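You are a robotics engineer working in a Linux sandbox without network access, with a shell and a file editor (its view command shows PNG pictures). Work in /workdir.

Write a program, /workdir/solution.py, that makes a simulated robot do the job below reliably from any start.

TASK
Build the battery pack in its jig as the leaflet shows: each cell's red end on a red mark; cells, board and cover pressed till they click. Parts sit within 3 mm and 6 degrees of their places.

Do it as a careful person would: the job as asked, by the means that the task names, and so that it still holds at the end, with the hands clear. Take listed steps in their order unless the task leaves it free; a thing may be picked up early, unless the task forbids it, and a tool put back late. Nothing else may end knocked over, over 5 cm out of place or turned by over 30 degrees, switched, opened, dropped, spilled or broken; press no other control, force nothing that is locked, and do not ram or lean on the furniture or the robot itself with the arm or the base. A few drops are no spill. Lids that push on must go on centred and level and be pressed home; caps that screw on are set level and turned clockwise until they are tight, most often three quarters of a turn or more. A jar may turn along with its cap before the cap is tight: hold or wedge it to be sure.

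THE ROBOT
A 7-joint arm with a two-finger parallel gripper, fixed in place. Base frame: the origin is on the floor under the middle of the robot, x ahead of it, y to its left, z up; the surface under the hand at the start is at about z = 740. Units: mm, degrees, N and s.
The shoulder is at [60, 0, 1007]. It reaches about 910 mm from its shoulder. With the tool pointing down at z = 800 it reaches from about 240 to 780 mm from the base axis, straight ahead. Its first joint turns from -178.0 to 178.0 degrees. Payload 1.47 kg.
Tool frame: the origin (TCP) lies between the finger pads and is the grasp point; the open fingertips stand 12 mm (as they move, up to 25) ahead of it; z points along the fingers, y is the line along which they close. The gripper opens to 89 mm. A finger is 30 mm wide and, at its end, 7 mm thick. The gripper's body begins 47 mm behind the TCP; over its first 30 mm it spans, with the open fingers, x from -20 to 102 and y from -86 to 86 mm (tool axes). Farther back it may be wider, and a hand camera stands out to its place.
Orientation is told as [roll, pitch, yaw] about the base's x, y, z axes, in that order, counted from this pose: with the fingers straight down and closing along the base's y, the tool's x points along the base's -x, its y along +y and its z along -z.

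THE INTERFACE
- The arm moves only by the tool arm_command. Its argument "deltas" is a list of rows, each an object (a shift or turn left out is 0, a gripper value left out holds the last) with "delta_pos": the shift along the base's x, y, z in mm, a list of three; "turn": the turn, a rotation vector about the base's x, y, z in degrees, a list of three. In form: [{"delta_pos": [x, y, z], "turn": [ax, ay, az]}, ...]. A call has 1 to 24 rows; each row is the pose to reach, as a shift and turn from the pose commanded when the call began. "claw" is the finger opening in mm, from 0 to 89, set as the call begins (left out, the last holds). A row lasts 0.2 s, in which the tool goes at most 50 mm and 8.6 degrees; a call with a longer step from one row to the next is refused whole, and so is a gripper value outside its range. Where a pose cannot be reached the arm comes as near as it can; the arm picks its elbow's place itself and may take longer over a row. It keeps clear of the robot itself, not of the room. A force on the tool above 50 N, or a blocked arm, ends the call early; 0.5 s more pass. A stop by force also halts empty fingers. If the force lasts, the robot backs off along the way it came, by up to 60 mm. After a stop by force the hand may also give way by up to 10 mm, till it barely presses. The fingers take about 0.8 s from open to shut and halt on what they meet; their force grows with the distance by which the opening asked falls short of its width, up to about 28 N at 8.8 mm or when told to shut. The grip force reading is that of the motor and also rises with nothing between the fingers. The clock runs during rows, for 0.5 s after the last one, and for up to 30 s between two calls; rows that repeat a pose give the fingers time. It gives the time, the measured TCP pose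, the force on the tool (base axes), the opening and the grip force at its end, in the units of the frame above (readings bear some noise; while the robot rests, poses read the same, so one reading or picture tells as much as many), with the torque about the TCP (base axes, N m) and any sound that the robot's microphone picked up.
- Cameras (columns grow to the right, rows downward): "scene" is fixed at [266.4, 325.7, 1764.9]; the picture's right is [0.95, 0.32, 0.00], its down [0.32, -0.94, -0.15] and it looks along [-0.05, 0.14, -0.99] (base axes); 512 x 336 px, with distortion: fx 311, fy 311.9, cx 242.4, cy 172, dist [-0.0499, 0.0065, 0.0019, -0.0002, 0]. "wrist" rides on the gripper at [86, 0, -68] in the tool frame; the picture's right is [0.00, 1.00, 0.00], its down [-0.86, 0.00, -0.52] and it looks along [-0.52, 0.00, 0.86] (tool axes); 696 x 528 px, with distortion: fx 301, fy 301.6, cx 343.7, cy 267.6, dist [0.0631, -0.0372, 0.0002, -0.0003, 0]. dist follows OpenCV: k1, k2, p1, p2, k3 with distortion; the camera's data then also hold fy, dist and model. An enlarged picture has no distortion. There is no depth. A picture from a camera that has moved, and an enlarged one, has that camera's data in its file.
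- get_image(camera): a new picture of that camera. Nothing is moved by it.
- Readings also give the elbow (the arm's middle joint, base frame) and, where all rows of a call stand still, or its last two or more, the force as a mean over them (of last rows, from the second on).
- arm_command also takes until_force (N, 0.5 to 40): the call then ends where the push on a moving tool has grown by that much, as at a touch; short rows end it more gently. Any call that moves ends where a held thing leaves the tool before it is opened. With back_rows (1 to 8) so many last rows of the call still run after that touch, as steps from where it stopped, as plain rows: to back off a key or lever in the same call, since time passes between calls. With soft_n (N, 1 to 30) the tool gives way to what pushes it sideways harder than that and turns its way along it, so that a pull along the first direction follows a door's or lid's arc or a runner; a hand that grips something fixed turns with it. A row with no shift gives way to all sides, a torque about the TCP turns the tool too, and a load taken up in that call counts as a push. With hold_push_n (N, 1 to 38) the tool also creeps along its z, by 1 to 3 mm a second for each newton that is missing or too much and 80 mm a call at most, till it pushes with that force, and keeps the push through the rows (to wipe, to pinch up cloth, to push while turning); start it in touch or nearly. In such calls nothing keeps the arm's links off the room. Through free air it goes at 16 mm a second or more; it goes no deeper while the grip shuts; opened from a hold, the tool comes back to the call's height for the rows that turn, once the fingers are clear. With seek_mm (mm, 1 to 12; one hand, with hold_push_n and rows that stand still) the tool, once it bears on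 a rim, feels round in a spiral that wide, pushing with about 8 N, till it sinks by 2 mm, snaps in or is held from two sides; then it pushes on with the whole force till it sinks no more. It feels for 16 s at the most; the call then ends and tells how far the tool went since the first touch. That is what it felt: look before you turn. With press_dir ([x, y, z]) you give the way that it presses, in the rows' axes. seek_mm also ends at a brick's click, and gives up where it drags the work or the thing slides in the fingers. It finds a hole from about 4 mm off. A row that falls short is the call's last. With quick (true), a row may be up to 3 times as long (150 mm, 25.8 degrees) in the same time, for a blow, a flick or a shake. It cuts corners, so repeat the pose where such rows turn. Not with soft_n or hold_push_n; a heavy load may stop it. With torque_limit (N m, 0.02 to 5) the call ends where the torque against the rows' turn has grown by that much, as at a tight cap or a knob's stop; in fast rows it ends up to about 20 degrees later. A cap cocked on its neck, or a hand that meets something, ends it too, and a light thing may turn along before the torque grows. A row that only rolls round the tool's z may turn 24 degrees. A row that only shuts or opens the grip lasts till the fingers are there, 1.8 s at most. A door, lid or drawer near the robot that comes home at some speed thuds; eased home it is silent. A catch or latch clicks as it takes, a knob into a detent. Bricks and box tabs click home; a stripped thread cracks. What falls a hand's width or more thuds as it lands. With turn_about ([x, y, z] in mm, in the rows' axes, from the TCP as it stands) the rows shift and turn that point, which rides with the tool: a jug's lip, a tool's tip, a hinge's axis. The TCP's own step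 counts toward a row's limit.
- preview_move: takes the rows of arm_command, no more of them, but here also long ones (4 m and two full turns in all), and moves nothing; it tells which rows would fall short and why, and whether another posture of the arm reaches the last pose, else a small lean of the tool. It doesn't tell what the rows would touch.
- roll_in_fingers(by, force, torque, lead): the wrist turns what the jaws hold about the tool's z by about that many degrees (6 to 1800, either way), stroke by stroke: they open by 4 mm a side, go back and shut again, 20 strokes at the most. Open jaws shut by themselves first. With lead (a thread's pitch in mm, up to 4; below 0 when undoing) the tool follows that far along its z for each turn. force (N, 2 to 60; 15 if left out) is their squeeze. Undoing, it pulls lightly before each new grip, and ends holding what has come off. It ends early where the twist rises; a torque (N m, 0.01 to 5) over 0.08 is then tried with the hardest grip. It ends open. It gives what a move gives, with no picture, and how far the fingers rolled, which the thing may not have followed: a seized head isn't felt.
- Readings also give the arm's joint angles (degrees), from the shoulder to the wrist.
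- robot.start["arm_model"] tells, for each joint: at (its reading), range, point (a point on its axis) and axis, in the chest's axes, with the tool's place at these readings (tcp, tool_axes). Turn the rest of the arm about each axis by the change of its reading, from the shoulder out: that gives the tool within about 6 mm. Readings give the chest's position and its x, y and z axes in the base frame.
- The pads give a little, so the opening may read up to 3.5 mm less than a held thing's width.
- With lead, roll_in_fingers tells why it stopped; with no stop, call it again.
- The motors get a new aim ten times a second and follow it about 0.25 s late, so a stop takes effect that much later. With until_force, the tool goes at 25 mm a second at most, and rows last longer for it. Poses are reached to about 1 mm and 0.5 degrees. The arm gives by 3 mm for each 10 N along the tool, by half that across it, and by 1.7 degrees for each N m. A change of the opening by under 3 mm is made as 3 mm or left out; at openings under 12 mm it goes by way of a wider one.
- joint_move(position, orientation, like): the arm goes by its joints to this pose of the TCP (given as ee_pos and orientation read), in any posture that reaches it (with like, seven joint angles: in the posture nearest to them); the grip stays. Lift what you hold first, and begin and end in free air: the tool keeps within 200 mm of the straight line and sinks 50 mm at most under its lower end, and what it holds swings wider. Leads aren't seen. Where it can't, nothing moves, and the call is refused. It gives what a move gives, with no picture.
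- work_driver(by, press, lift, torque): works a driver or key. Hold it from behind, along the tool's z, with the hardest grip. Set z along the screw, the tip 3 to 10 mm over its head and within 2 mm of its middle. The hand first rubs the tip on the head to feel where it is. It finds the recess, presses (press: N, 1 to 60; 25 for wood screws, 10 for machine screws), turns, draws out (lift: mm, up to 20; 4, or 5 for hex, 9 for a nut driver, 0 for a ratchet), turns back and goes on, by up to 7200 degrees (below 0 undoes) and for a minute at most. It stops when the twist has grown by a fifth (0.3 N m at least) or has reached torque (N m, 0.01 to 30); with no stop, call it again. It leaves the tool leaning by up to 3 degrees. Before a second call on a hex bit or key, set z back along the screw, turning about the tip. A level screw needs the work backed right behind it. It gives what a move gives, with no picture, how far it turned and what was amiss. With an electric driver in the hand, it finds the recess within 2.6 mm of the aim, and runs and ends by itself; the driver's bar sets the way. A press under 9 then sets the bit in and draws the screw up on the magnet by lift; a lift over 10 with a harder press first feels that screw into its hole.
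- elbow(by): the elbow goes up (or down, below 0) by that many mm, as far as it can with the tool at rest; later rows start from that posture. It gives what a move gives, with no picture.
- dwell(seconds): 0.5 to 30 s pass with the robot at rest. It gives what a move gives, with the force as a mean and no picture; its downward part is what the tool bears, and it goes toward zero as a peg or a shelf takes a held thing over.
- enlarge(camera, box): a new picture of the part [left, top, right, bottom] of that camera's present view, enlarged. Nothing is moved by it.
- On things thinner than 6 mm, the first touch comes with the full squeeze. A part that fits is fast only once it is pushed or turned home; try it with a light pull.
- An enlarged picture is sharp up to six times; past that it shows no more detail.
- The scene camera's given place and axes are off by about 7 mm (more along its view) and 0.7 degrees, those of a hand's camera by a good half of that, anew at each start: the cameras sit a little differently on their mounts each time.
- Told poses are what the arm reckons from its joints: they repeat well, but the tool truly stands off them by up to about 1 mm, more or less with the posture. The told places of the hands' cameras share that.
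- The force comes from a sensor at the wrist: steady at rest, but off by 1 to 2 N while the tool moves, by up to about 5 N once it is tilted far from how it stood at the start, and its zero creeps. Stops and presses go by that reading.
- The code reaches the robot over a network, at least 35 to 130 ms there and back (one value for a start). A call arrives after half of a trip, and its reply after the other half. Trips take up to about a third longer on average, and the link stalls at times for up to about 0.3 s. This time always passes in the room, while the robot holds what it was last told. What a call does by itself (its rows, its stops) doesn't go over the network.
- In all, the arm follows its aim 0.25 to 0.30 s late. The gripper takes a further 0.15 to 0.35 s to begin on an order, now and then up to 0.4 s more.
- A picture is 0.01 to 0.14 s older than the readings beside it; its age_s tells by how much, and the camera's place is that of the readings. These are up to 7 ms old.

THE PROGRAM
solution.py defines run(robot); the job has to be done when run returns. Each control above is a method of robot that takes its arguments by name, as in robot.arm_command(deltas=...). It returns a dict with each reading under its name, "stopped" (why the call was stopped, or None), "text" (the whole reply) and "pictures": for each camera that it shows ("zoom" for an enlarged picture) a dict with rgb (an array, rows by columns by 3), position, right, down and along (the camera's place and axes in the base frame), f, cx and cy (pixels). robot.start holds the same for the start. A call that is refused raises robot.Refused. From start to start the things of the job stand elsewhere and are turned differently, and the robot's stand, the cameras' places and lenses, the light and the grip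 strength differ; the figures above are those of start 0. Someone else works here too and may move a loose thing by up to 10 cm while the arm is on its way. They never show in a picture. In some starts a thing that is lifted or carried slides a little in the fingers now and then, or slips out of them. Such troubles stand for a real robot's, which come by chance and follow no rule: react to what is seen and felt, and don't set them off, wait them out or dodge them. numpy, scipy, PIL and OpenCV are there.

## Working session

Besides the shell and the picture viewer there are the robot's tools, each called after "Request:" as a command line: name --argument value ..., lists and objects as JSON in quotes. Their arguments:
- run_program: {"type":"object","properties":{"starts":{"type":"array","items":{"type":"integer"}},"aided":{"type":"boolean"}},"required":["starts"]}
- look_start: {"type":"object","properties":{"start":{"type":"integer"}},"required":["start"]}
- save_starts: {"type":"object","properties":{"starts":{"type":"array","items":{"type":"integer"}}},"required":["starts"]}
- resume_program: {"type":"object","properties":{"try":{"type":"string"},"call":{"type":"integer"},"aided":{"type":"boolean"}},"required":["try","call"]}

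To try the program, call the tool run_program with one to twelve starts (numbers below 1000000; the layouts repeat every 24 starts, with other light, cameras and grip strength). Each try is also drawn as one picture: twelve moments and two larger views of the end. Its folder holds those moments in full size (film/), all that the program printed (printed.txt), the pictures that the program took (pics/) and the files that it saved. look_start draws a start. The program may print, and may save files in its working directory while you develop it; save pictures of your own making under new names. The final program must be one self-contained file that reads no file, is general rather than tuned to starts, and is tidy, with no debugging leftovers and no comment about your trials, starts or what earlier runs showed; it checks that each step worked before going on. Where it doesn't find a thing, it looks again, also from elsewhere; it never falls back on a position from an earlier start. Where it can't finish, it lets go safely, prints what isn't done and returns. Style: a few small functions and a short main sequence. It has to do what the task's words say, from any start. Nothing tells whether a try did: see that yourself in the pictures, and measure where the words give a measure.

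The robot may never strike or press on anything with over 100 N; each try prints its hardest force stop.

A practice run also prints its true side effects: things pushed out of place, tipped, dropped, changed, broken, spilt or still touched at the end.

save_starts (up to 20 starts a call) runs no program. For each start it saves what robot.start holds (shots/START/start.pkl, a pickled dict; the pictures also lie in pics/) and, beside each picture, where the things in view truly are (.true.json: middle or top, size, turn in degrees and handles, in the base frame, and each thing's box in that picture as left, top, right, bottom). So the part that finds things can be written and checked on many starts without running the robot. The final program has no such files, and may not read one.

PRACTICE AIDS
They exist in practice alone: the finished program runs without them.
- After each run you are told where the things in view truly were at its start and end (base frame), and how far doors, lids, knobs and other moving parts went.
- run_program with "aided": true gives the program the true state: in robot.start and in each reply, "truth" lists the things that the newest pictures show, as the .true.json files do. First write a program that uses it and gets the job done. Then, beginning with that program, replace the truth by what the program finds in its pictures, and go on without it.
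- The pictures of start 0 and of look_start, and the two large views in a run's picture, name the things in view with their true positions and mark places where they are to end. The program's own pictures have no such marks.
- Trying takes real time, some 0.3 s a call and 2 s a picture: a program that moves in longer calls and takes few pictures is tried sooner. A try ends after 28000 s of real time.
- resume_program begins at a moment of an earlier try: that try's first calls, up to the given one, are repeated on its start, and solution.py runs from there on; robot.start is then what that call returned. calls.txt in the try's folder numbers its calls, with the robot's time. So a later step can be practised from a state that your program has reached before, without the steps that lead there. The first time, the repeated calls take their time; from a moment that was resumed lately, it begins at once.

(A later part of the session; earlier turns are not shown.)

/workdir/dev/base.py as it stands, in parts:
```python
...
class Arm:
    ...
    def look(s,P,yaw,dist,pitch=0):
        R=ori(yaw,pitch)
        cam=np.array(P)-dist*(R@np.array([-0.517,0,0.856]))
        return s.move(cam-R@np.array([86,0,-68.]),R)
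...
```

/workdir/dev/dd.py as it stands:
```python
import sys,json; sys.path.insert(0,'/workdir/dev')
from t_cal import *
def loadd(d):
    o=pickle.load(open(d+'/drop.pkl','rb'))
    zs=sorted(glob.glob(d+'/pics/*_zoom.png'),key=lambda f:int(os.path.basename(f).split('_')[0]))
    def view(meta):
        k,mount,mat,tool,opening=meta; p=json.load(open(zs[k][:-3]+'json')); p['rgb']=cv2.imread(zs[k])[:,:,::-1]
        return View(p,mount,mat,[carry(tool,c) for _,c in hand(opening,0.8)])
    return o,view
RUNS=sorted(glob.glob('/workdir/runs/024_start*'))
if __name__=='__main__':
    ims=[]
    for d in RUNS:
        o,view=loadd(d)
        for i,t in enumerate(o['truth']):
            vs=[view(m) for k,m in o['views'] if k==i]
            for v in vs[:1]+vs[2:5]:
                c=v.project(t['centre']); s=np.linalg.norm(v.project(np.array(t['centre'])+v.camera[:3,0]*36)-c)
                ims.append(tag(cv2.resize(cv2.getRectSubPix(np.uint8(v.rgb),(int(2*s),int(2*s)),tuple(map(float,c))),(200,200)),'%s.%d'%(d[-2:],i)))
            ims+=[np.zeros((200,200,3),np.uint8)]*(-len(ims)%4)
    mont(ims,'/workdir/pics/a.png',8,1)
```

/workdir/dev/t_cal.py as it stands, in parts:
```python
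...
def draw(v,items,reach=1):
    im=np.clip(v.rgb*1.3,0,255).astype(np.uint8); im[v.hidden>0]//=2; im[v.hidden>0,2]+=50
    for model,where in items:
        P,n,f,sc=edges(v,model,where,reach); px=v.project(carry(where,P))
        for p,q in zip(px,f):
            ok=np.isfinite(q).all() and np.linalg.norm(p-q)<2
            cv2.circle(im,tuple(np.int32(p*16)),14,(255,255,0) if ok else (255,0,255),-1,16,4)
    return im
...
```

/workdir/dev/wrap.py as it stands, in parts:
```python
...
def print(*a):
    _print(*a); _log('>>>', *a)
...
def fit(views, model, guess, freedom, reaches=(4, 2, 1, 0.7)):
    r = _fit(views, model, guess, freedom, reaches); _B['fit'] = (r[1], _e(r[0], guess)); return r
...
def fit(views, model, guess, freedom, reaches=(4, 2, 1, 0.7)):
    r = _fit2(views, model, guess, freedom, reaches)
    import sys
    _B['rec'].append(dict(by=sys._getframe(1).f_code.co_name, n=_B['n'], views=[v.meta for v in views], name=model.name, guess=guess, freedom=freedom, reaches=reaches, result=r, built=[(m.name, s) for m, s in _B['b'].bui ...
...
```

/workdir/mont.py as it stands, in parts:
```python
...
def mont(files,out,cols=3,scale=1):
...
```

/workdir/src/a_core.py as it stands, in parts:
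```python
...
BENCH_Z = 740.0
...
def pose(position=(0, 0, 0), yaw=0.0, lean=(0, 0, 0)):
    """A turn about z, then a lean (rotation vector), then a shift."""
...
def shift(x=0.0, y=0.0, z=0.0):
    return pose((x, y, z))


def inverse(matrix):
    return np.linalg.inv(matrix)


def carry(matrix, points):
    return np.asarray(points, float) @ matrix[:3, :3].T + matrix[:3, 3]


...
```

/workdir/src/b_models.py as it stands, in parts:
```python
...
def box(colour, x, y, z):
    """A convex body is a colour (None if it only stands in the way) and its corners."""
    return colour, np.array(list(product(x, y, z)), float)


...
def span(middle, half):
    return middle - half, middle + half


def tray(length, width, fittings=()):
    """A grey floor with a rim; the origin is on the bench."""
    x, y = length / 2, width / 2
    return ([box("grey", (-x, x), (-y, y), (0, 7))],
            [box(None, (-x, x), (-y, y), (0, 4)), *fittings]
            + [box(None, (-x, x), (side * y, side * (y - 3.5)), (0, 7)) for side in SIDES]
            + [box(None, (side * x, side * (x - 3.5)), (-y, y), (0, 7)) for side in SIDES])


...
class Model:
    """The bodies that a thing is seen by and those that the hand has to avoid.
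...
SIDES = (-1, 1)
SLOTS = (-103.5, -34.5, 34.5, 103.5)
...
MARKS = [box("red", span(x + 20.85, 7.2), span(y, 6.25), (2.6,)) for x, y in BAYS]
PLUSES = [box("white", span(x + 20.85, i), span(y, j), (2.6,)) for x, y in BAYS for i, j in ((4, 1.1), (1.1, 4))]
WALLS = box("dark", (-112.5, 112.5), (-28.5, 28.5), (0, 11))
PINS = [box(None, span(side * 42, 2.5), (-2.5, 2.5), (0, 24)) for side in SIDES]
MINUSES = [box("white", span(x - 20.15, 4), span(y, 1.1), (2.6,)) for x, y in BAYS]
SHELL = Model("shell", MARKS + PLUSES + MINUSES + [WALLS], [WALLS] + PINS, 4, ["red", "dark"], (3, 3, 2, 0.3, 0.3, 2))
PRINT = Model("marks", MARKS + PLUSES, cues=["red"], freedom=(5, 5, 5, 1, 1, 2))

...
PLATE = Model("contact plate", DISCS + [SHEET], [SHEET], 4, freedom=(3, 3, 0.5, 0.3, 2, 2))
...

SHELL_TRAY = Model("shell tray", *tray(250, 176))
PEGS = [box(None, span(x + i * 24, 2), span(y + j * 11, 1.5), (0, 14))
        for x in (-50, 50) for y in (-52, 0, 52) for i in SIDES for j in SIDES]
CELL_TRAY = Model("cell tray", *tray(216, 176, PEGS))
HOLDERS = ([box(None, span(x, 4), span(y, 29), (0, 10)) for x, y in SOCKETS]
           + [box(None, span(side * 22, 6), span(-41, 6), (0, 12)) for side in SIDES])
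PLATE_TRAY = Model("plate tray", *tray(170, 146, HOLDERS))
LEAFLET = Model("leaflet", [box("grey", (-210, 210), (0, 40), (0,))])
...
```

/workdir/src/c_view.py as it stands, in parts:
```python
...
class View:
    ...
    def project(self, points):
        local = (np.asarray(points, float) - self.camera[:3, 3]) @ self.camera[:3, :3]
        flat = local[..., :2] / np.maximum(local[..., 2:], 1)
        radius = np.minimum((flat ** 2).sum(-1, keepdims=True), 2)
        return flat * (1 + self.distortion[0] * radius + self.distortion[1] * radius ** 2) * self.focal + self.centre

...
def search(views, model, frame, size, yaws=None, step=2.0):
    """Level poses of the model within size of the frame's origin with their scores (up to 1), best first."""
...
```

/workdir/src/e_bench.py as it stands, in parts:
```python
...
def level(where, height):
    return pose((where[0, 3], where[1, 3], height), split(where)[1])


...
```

View /workdir/pics/a.png

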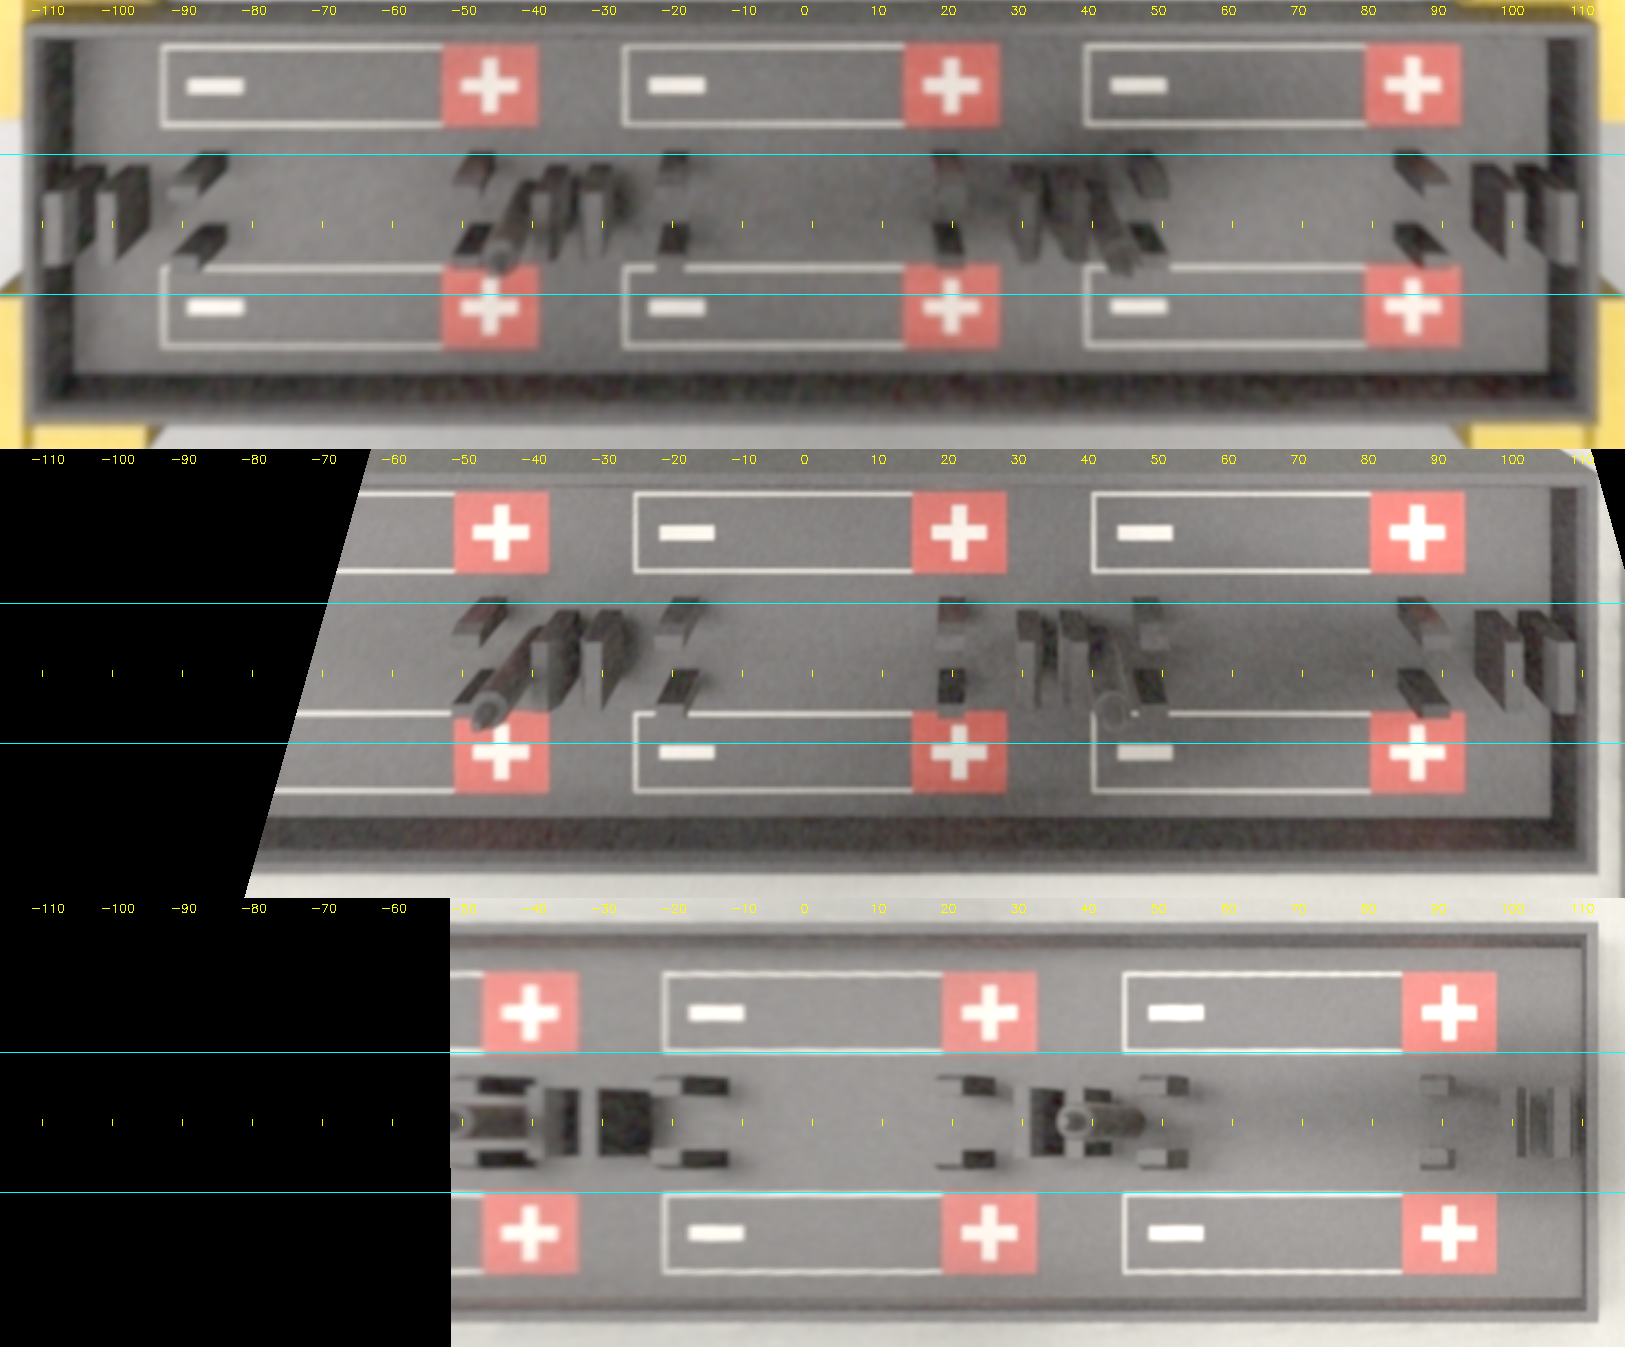

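```bash
cd /workdir; python - <<'E'
def sub(p,a,b):
    s=open(p).read(); assert a in s,(p,a); open(p,'w').write(s.replace(a,b))
sub('src/b_models.py','''def tray(length, width, fittings=()):
    """A grey floor with a rim; the origin is on the bench."""
    x, y = length / 2, width / 2
    return ([box("grey", (-x, x), (-y, y), (0, 7))],
            [box(None, (-x, x), (-y, y), (0, 4)), *fittings]
            + [box(None, (-x, x), (side * y, side * (y - 3.5)), (0, 7)) for side in SIDES]
            + [box(None, (side * x, side * (x - 3.5)), (-y, y), (0, 7)) for side in SIDES])
''','''def basin(x, y, floor, rim, height):
    """A floor with a rim of that width and height round it; x and y are half its length and width."""
    return ([box(None, (-x, x), (-y, y), (0, floor))]
            + [box(None, (-x, x), (side * y, side * (y - rim)), (0, height)) for side in SIDES]
            + [box(None, (side * x, side * (x - rim)), (-y, y), (0, height)) for side in SIDES])


def tray(x, y, fittings=()):
    return [box("grey", (-x, x), (-y, y), (0, 7))], basin(x, y, 4, 3.5, 7) + list(fittings)
''')
sub('src/b_models.py','tray(250, 176)','tray(125, 88)'); sub('src/b_models.py','tray(216, 176,','tray(108, 88,'); sub('src/b_models.py','tray(170, 146,','tray(85, 73,')
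sub('src/b_models.py','''SHELL = Model("shell", MARKS + PLUSES + MINUSES + [WALLS], [WALLS] + PINS, 4, ["red", "dark"], (3, 3, 2, 0.3, 0.3, 2))
''','''CLIPS = [box(None, span(x, 16.5), (-6.5, 6.5), (0, 11)) for x in SLOTS]
SHELL = Model("shell", MARKS + PLUSES + MINUSES + [WALLS], basin(112.5, 28.5, 2.5, 2, 11) + CLIPS + PINS, 4,
              ["red", "dark"], (3, 3, 2, 0.3, 0.3, 2))
''')
sub('src/b_models.py','''RIDGE = ''','''TOPPLED = pose((-8.5, 0, 1.2), lean=(0, 90, 0))
FALLEN = Model("fallen plate", [(colour or "grey", carry(TOPPLED, corners)) for colour, corners in PLATE.look], (), 0,
               ["brass"], (4, 4, 6, 15, 20, 5))
RIDGE = ''')
E
cd dev; cat > t_fall.py <<'E'
from dd import *
def truepose(t): return np.array(t['centre'])
def loc(views,guess,lifts=(0,6,12,18,24)):
    starts=[s for lift in lifts for _,s in search(views,FALLEN,level(guess,BENCH_Z+lift),(22,22),(-15,15),1.5)[:1]]
    fits=[fit(views,FALLEN,s,FALLEN.freedom,(5,3,2,1,0.7)) for s in starts]
    return max(fits,key=lambda f:f[1]) if fits else (guess,0)
if __name__=='__main__':
  ims=[]
  for d in RUNS:
    o,view=loadd(d)
    for i,t in enumerate(o['truth']):
        vs=[view(m) for k,m in o['views'] if k==i]
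        if len(vs)<5 or t['tilt']<20: continue
        c=np.array(t['centre']); f=search(vs[:1],FALLEN,shift(c[0],c[1],752),(45,45),(-90,90),1.5)
        if not f: print(d[-2:],i,'none'); continue
        out='%s.%d s %.2f/%.2f'%(d[-2:],i,f[0][0],f[1][0] if len(f)>1 else 0)
        for pair in ((0,2),(0,3),(1,4)):
            V=[vs[k] for k in pair]; w,sh=loc(V,f[0][1]); out+=' | %.2f %s r%.0f p%.0f'%(sh,np.round(carry(w,(0,0,1.2))-c,1),*np.degrees([np.arcsin(w[2,0]),np.arcsin(w[2,1])]))
            if pair==(0,3):
                for v in V:
                    im=draw(v,[(FALLEN,w)]); p=v.project(c); s=np.linalg.norm(v.project(c+v.camera[:3,0]*34)-p)
                    ims.append(tag(cv2.resize(cv2.getRectSubPix(im,(int(2*s),int(2*s)),tuple(map(float,p))),(230,230),interpolation=cv2.INTER_AREA),'%s.%d'%(d[-2:],i)))
        print(out.replace('  ',' '))
  mont(ims,'/workdir/pics/a.png',8,1)
E
time python t_fall.py
```

```text
18 0 none
18.2 s 0.54/0.28 | 0.68 [ 0.3 -0.8 0.1] r4 p1 | 0.62 [ 0.6 -0.2 1.4] r6 p1 | 0.00 [0. 1.5 5.2] r0 p0
19.0 s 0.67/0.37 | 0.79 [0. 0.8 2.1] r2 p11 | 0.72 [-0.  0.1 0.3] r5 p10 | 0.89 [ 0.1 -0.2 0.4] r3 p9
19.2 s 0.56/0.56 | 0.26 [ 8.5 12.5 2.1] r9 p5 | 0.19 [ 8.5 16.  9.9] r10 p6 | 0.16 [20.6 14.5 13. ] r14 p1
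20.2 s 0.67/0.43 | 0.90 [-1.3 1.7 2. ] r3 p1 | 0.70 [-0.  1.7 -0.7] r-10 p0 | 0.00 [ 1.5 1.5 -2.8] r0 p0
21.0 s 0.48/0.28 | 0.64 [-0.3 -0.5 -0.5] r1 p17 | 0.61 [-1. -0.6 1.1] r1 p18 | 0.68 [-1.1 -0.3 0.9] r10 p15
21.2 s 0.55/0.42 | 0.81 [-1. -0.8 0.2] r3 p0 | 0.72 [-1. -0.8 -0. ] r6 p0 | 0.60 [-0.8 -0.9 0.4] r3 p0
22.0 s 0.58/0.32 | 0.74 [ 0.5 -1.6 0.5] r-3 p0 | 0.60 [ 0.5 -1.2 2.1] r5 p0 | 0.67 [ 0.4 -1.1 2.2] r4 p1
22.2 s 0.57/0.54 | 0.28 [-4.2 9.9 2.8] r-9 p6 | 0.22 [-3.9 10.1 -0.1] r8 p-2 | 0.22 [-8.1 13.3 -0.3] r11 p-6
23.0 s 0.57/0.57 | 0.34 [-22. -10.6  1.8] r2 p-3 | 0.31 [-22.2 -10.1  1.7] r-0 p-4 | 0.11 [-25.7 -4.5 10.1] r-5 p3
23.2 s 0.55/0.54 | 0.77 [-0.4 1.1 0.1] r1 p-0 | 0.79 [-0.2 0.9 -0.2] r5 p1 | 0.13 [-28.  4.9 21.2] r-2 p3
30.1 s 0.61/0.35 | 0.74 [-0.7 -0.1 0.2] r-2 p1 | 0.71 [-0.9 0.  0.7] r-2 p-1 | 0.31 [17.4 -5.4 -3.3] r7 p0
30.2 s 0.55/0.37 | 0.86 [-1.4 0.8 0.7] r-1 p-0 | 0.64 [-1.  0.7 0.3] r7 p-0 | 0.60 [-1.  0.9 0.8] r6 p-0
35.1 s 0.56/0.54 | 0.27 [-4.1 11.3 0.6] r-12 p3 | 0.19 [-4.7 12.1 -1.4] r8 p-6 | 0.15 [-0.6 15.1 11.2] r8 p-3
35.3 s 0.55/0.29 | 0.73 [ 1. -0.4 1.1] r1 p2 | 0.58 [0.8 0.2 2.3] r0 p3 | 0.44 [ 0.8 -0.4 -0.3] r9 p-0
real	0m20.894s
user	0m20.262s
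sys	0m0.460s
```

View /workdir/pics/a.png

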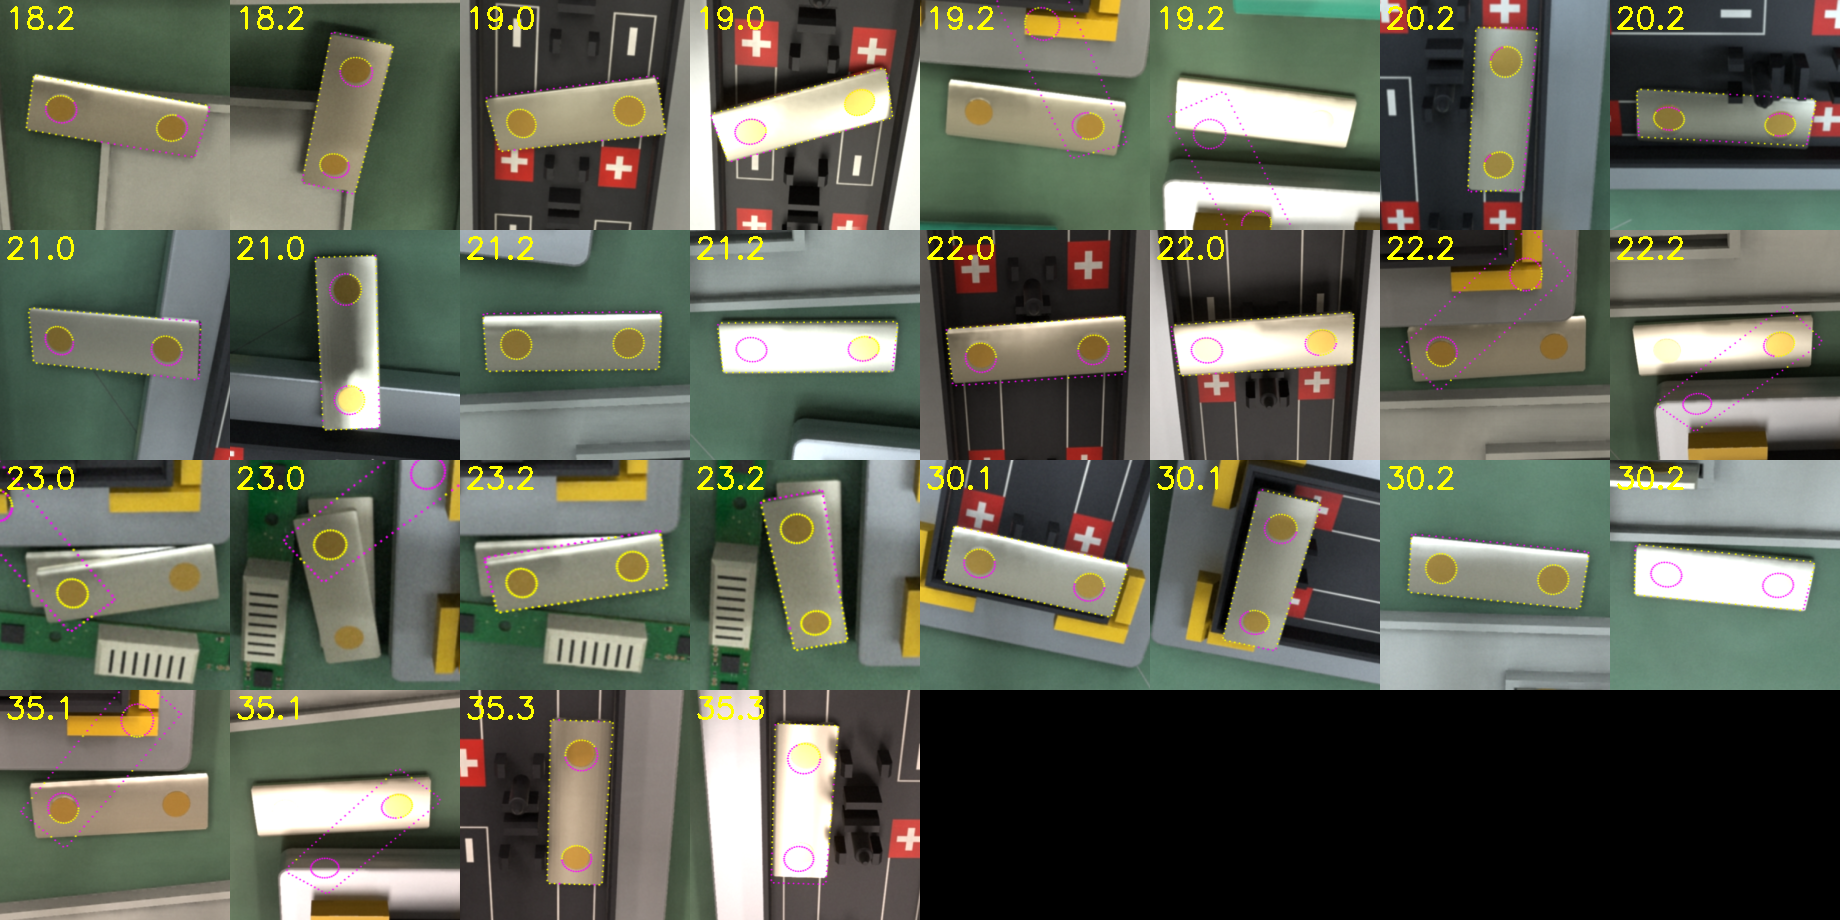

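```bash
cd /workdir/dev; cat > t_fall2.py <<'E'
from dd import *
for d in RUNS:
    o,view=loadd(d); T=[t for t in o['truth'] if t['tilt']>20]; vs=[view(m) for k,m in o['views'] if k=='over']
    fr=o['frame']@shift(-o['width']/2,250,10); line=d[-2:]+' '+str([t['centre'][2]-740 for t in T])
    for v in vs:
        f=search([v],FALLEN,fr,(o['width']/2,250),(-90,90),1.5)[:12]
        F=[]
        for k,(s,w) in enumerate(f):
            w,sh=fit([v],FALLEN,w,(4,4,6,5,15,5),(4,3,2)); e=[np.linalg.norm((np.array(t['centre'])-w[:3,3])[:2]) for t in T]
            F.append((sh,s,int(np.argmin(e)) if min(e)<9 else -1,k))
        line+=' |'
        for i in list(range(len(T)))+[-1]:
            c=[x for x in F if x[2]==i]; line+=' %s'%('%.2f/%.2f'%max(c,key=lambda x:x[0]+x[1])[:2] if c else '-').replace('0.','.')
    print(line)
E
time python t_fall2.py
```

```text
18 [27.0, 8.0] | - - .47/.40 | - - .44/.40 | - - .49/.34 | - - .40/.46 | - - .47/.34 | - - .49/.34
19 [20.0, 1.0] | - - .41/.44 | - - .43/.42 | - - .45/.36 | - - .45/.46 | - - .55/.33 | - - .44/.41
20 [16.0, 8.0] | - .49/.32 .26/.27 | - - .51/.37 | - .49/.30 .45/.30 | - - .45/.32 | - - .44/.29 | - - .45/.34
21 [9.0, 1.0] | - - .35/.39 | - - .41/.40 | - - .41/.30 | - - .41/.48 | - - .45/.34 | - - .49/.33
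22 [25.0, 1.0] | - - .43/.37 | - - .47/.40 | - - .59/.37 | - - .49/.42 | - - .55/.40 | - - .57/.37
23 [1.0, 4.0] | - - .44/.36 | - - .43/.42 | - - .49/.31 | - - .43/.42 | - - .43/.31 | - - .52/.34
30 [25.0, 1.0] | .26/.31 - .42/.46 | - - .43/.36 | - - .42/.41 | - - .41/.42 | - - .41/.36 | - - .43/.41
35 [1.0, 16.0] | - - .53/.38 | - - .56/.38 | - - .59/.36 | - - .53/.38 | - - .55/.33 | - - .59/.37
real	0m20.184s
user	0m20.085s
sys	0m0.153s
```

```bash
cd /workdir/dev; cat > t_fall3.py <<'E'
from dd import *
D=Model('d',[(c if c=='brass' else None,k) for c,k in FALLEN.look]); S=Model('s',FALLEN.look[-1:])
for d in RUNS:
    o,view=loadd(d)
    for i,t in enumerate(o['truth']):
        vs=[view(m) for k,m in o['views'] if k==i]
        if len(vs)<5 or t['tilt']<20: continue
        c=np.array(t['centre']); line='%s.%d'%(d[-2:],i); ref=None
        for v in vs:
            F=[fit([v],FALLEN,w,FALLEN.freedom,(5,3,2,1,.7)) for s,w in search([v],FALLEN,shift(c[0],c[1],752),(45,45),(-90,90),1.5)[:5]]
            ok=[f for f in F if np.linalg.norm((f[0][:3,3]-c)[:2])<8]; bad=max([f[1] for f in F if np.linalg.norm((f[0][:3,3]-c)[:2])>=8]+[0])
            if not ok: line+=' |  -   (%.2f)      '%bad; continue
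            w,sh=max(ok,key=lambda f:f[1]); fr=(2,2,.01,.01,.01,1)
            a,b=fit([v],D,w,fr,(1,.7))[0],fit([v],S,w,fr,(1,.7))[0]
            off=(inverse(b)@a)[0,3]+.3; ref=w if ref is None else ref
            line+=' | %.2f (%.2f) %+.2f'%(sh,bad,off*np.sign(w[:3,0]@ref[:3,0]))
        print(line.replace('0.','.'))
E
time python t_fall3.py
```

```text
18.0 |  -   (.00)       | .39 (.26) +.28 |  -   (.00)       | .39 (.26) +.29 | .24 (.15) -.18
18.2 | .63 (.22) +.51 |  -   (.00)       | .62 (.27) +.15 | .65 (.42) +.36 |  -   (.00)       | .70 (.43) +.53
19.0 | .86 (.34) +.04 | .91 (.29) +.35 | .85 (.30) +.17 | .58 (.27) +.37 | .72 (.36) +.31
19.2 | .74 (.29) +.28 |  -   (.17)       | .74 (.26) +.34 |  -   (.18)       | .70 (.26) +.47
2.2 | .74 (.45) +.32 |  -   (.15)       | .74 (.55) +.32 | .71 (.28) +.54 |  -   (.18)       | .75 (.30) -.17
21.0 | .65 (.23) +.26 | .64 (.22) +.41 | .65 (.24) +.06 | .61 (.34) +.46 | .68 (.24) +.17 | .40 (.29) +.57
21.2 | .81 (.18) +.19 |  -   (.00)       | .83 (.25) +.20 |  -   (.20)       | .90 (.39) -.01
22.0 | .74 (.28) +.03 | .30 (.31) -.29 | .66 (.43) -.21 | .27 (.49) -.30 | .57 (.34) +.24
22.2 | .60 (.28) +.44 |  -   (.27)       | .56 (.27) -.33 |  -   (.33)       | .57 (.25) -.59
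23.0 | .76 (.36) +.19 |  -   (.28)       | .76 (.34) +.19 | .80 (.37) +.11 |  -   (.15)       | .78 (.31) +.14
23.2 | .77 (.38) +.21 |  -   (.30)       | .76 (.34) +.17 | .81 (.39) +.03 |  -   (.14)       | .79 (.37) +.12
3.1 | .70 (.28) +.26 |  -   (.29)       | .68 (.39) +.08 | .55 (.27) -.33 |  -   (.35)       | .54 (.35) -.15
3.2 | .81 (.46) +.19 |  -   (.00)       | .81 (.22) +.20 |  -   (.00)       | .89 (.36) +.11
35.1 | .74 (.30) +.06 |  -   (.18)       |  -   (.30)       |  -   (.23)       | .69 (.28) +.46
35.3 | .74 (.41) +.39 |  -   (.00)       | .72 (.28) +.40 |  -   (.00)       | .55 (.26) -.02
real	0m19.836s
user	0m19.606s
sys	0m0.339s
```

```bash
cd /workdir; python - <<'E'
def sub(p,a,b):
    s=open(p).read(); assert a in s,(p,a); open(p,'w').write(s.replace(a,b))
sub('src/b_models.py','''FALLEN = Model("fallen plate", [(colour or "grey", carry(TOPPLED, corners)) for colour, corners in PLATE.look], (), 0,
               ["brass"], (4, 4, 6, 15, 20, 5))
''','''FALLEN = Model("fallen plate", [(colour, carry(TOPPLED, corners)) for colour, corners in PLATE.look],
               freedom=(4, 4, 6, 15, 12, 5))
''')
E
cd dev; cat > t_fall3.py <<'E'
from dd import *
for d in RUNS:
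    o,view=loadd(d)
    for i,t in enumerate(o['truth']):
        vs=[view(m) for k,m in o['views'] if k==i]
        if len(vs)<4: continue
        c=np.array(t['centre']); line='%s.%d'%(d[-2:],i); ref=None
        for v in vs[:1]+vs[2:]:
            F=[fit([v],FALLEN,w,FALLEN.freedom,(5,3,2,1,.7)) for s,w in search([v],FALLEN,shift(c[0],c[1],752),(45,45),(-90,90),1.5)[:5]]
            ok=[f for f in F if np.linalg.norm((f[0][:3,3]-c)[:2])<8]; bad=max([f[1] for f in F if np.linalg.norm((f[0][:3,3]-c)[:2])>=8]+[0])
            if not ok: line+=' |  -  (%.2f)        '%bad; continue
            w,sh=max(ok,key=lambda f:f[1])
            line+=' | %.2f (%.2f) %+.0f %3.0f %3.0f'%(sh,bad,w[2,3]+1.2-c[2],*np.degrees(np.arcsin(np.abs(w[2,:2]))))
        print(line.replace(' 0.',' .').replace('(0.','(.'))
E
time python t_fall3.py
```

```text
18.0 |  -  (.00)         |  -  (.00)         | .72 (.50) -5   0   3 |  -  (.12)        
18.2 | .72 (.36) +1   7   7 | .72 (.33) +2   9   4 | .61 (.46) +3   7   4 |  -  (.00)         | .60 (.43) +4   7   4
19.0 | 1.00 (.50) -3   2   6 | .97 (.50) -4   2   3 | .50 (.50) -5   1   6 | 1.00 (.46) -4   2   7
19.2 | .57 (.46) +10   8   8 | .58 (.43) +9   7   8 |  -  (.30)         | .51 (.41) +11   3   8
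20.2 | 1.00 (.94) -2   0   1 | 1.00 (.90) -2   0   1 | 1.00 (.53) -0   2   1 |  -  (.24)         | 1.00 (.51) -0   0   1
21.0 | .61 (.31) +3   4   5 | .53 (.36) +1   7   1 | .51 (.65) +5   3   9 | .50 (.33) -1  12   3 | .33 (.19) -1  10  17
21.2 | 1.00 (.31) +1   1   0 | 1.00 (.39) +0   0   0 |  -  (.32)         | .85 (.61) +10   1   6
22.0 | .72 (.50) -4   7   0 | .67 (.50) -2   5   3 | .50 (.50) -12   0   0 | .74 (.63) -12   1   9
22.2 | .60 (.51) +10   8   8 | .60 (.51) +9   6  10 |  -  (.38)         | .50 (.43) +12   2   8
23.0 | 1.00 (.68) +5   1   3 | .90 (.65) +8   2   7 | 1.00 (.64) +9   2   4 |  -  (.27)         |  -  (.89)        
23.1 | .96 (.29) -1  25   3 | .89 (.44) -0  13   3 | .72 (.00) -4  38   5 |  -  (.00)        
23.2 | 1.00 (.69) +5   2   7 | 1.00 (.67) +1   0   0 | .94 (.67) +6   1   4 |  -  (.30)         | .93 (.58) +7   0   4
30.1 | .68 (.50) -5   6   3 | .69 (.50) -4   5   3 | .72 (.53) -12   3   7 |  -  (.24)         | .79 (.67) -13   2   8
30.2 | .92 (.59) +7   3  10 | 1.00 (.46) +1   1   1 |  -  (.00)         | .96 (.64) +9   2   5
35.0 | .72 (.25) -1  28   6 | .79 (.49) -0  16   2 |  -  (.53)         |  -  (.67)        
35.1 | .58 (.43) +10   8   9 |  -  (.49)         |  -  (.37)         | .49 (.40) +11   3   8
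35.3 | .64 (.46) -4   9   1 | .65 (.50) -3   8   1 |  -  (.00)         | .72 (.40) -3   6   3
real	0m14.609s
user	0m14.574s
sys	0m0.163s
```

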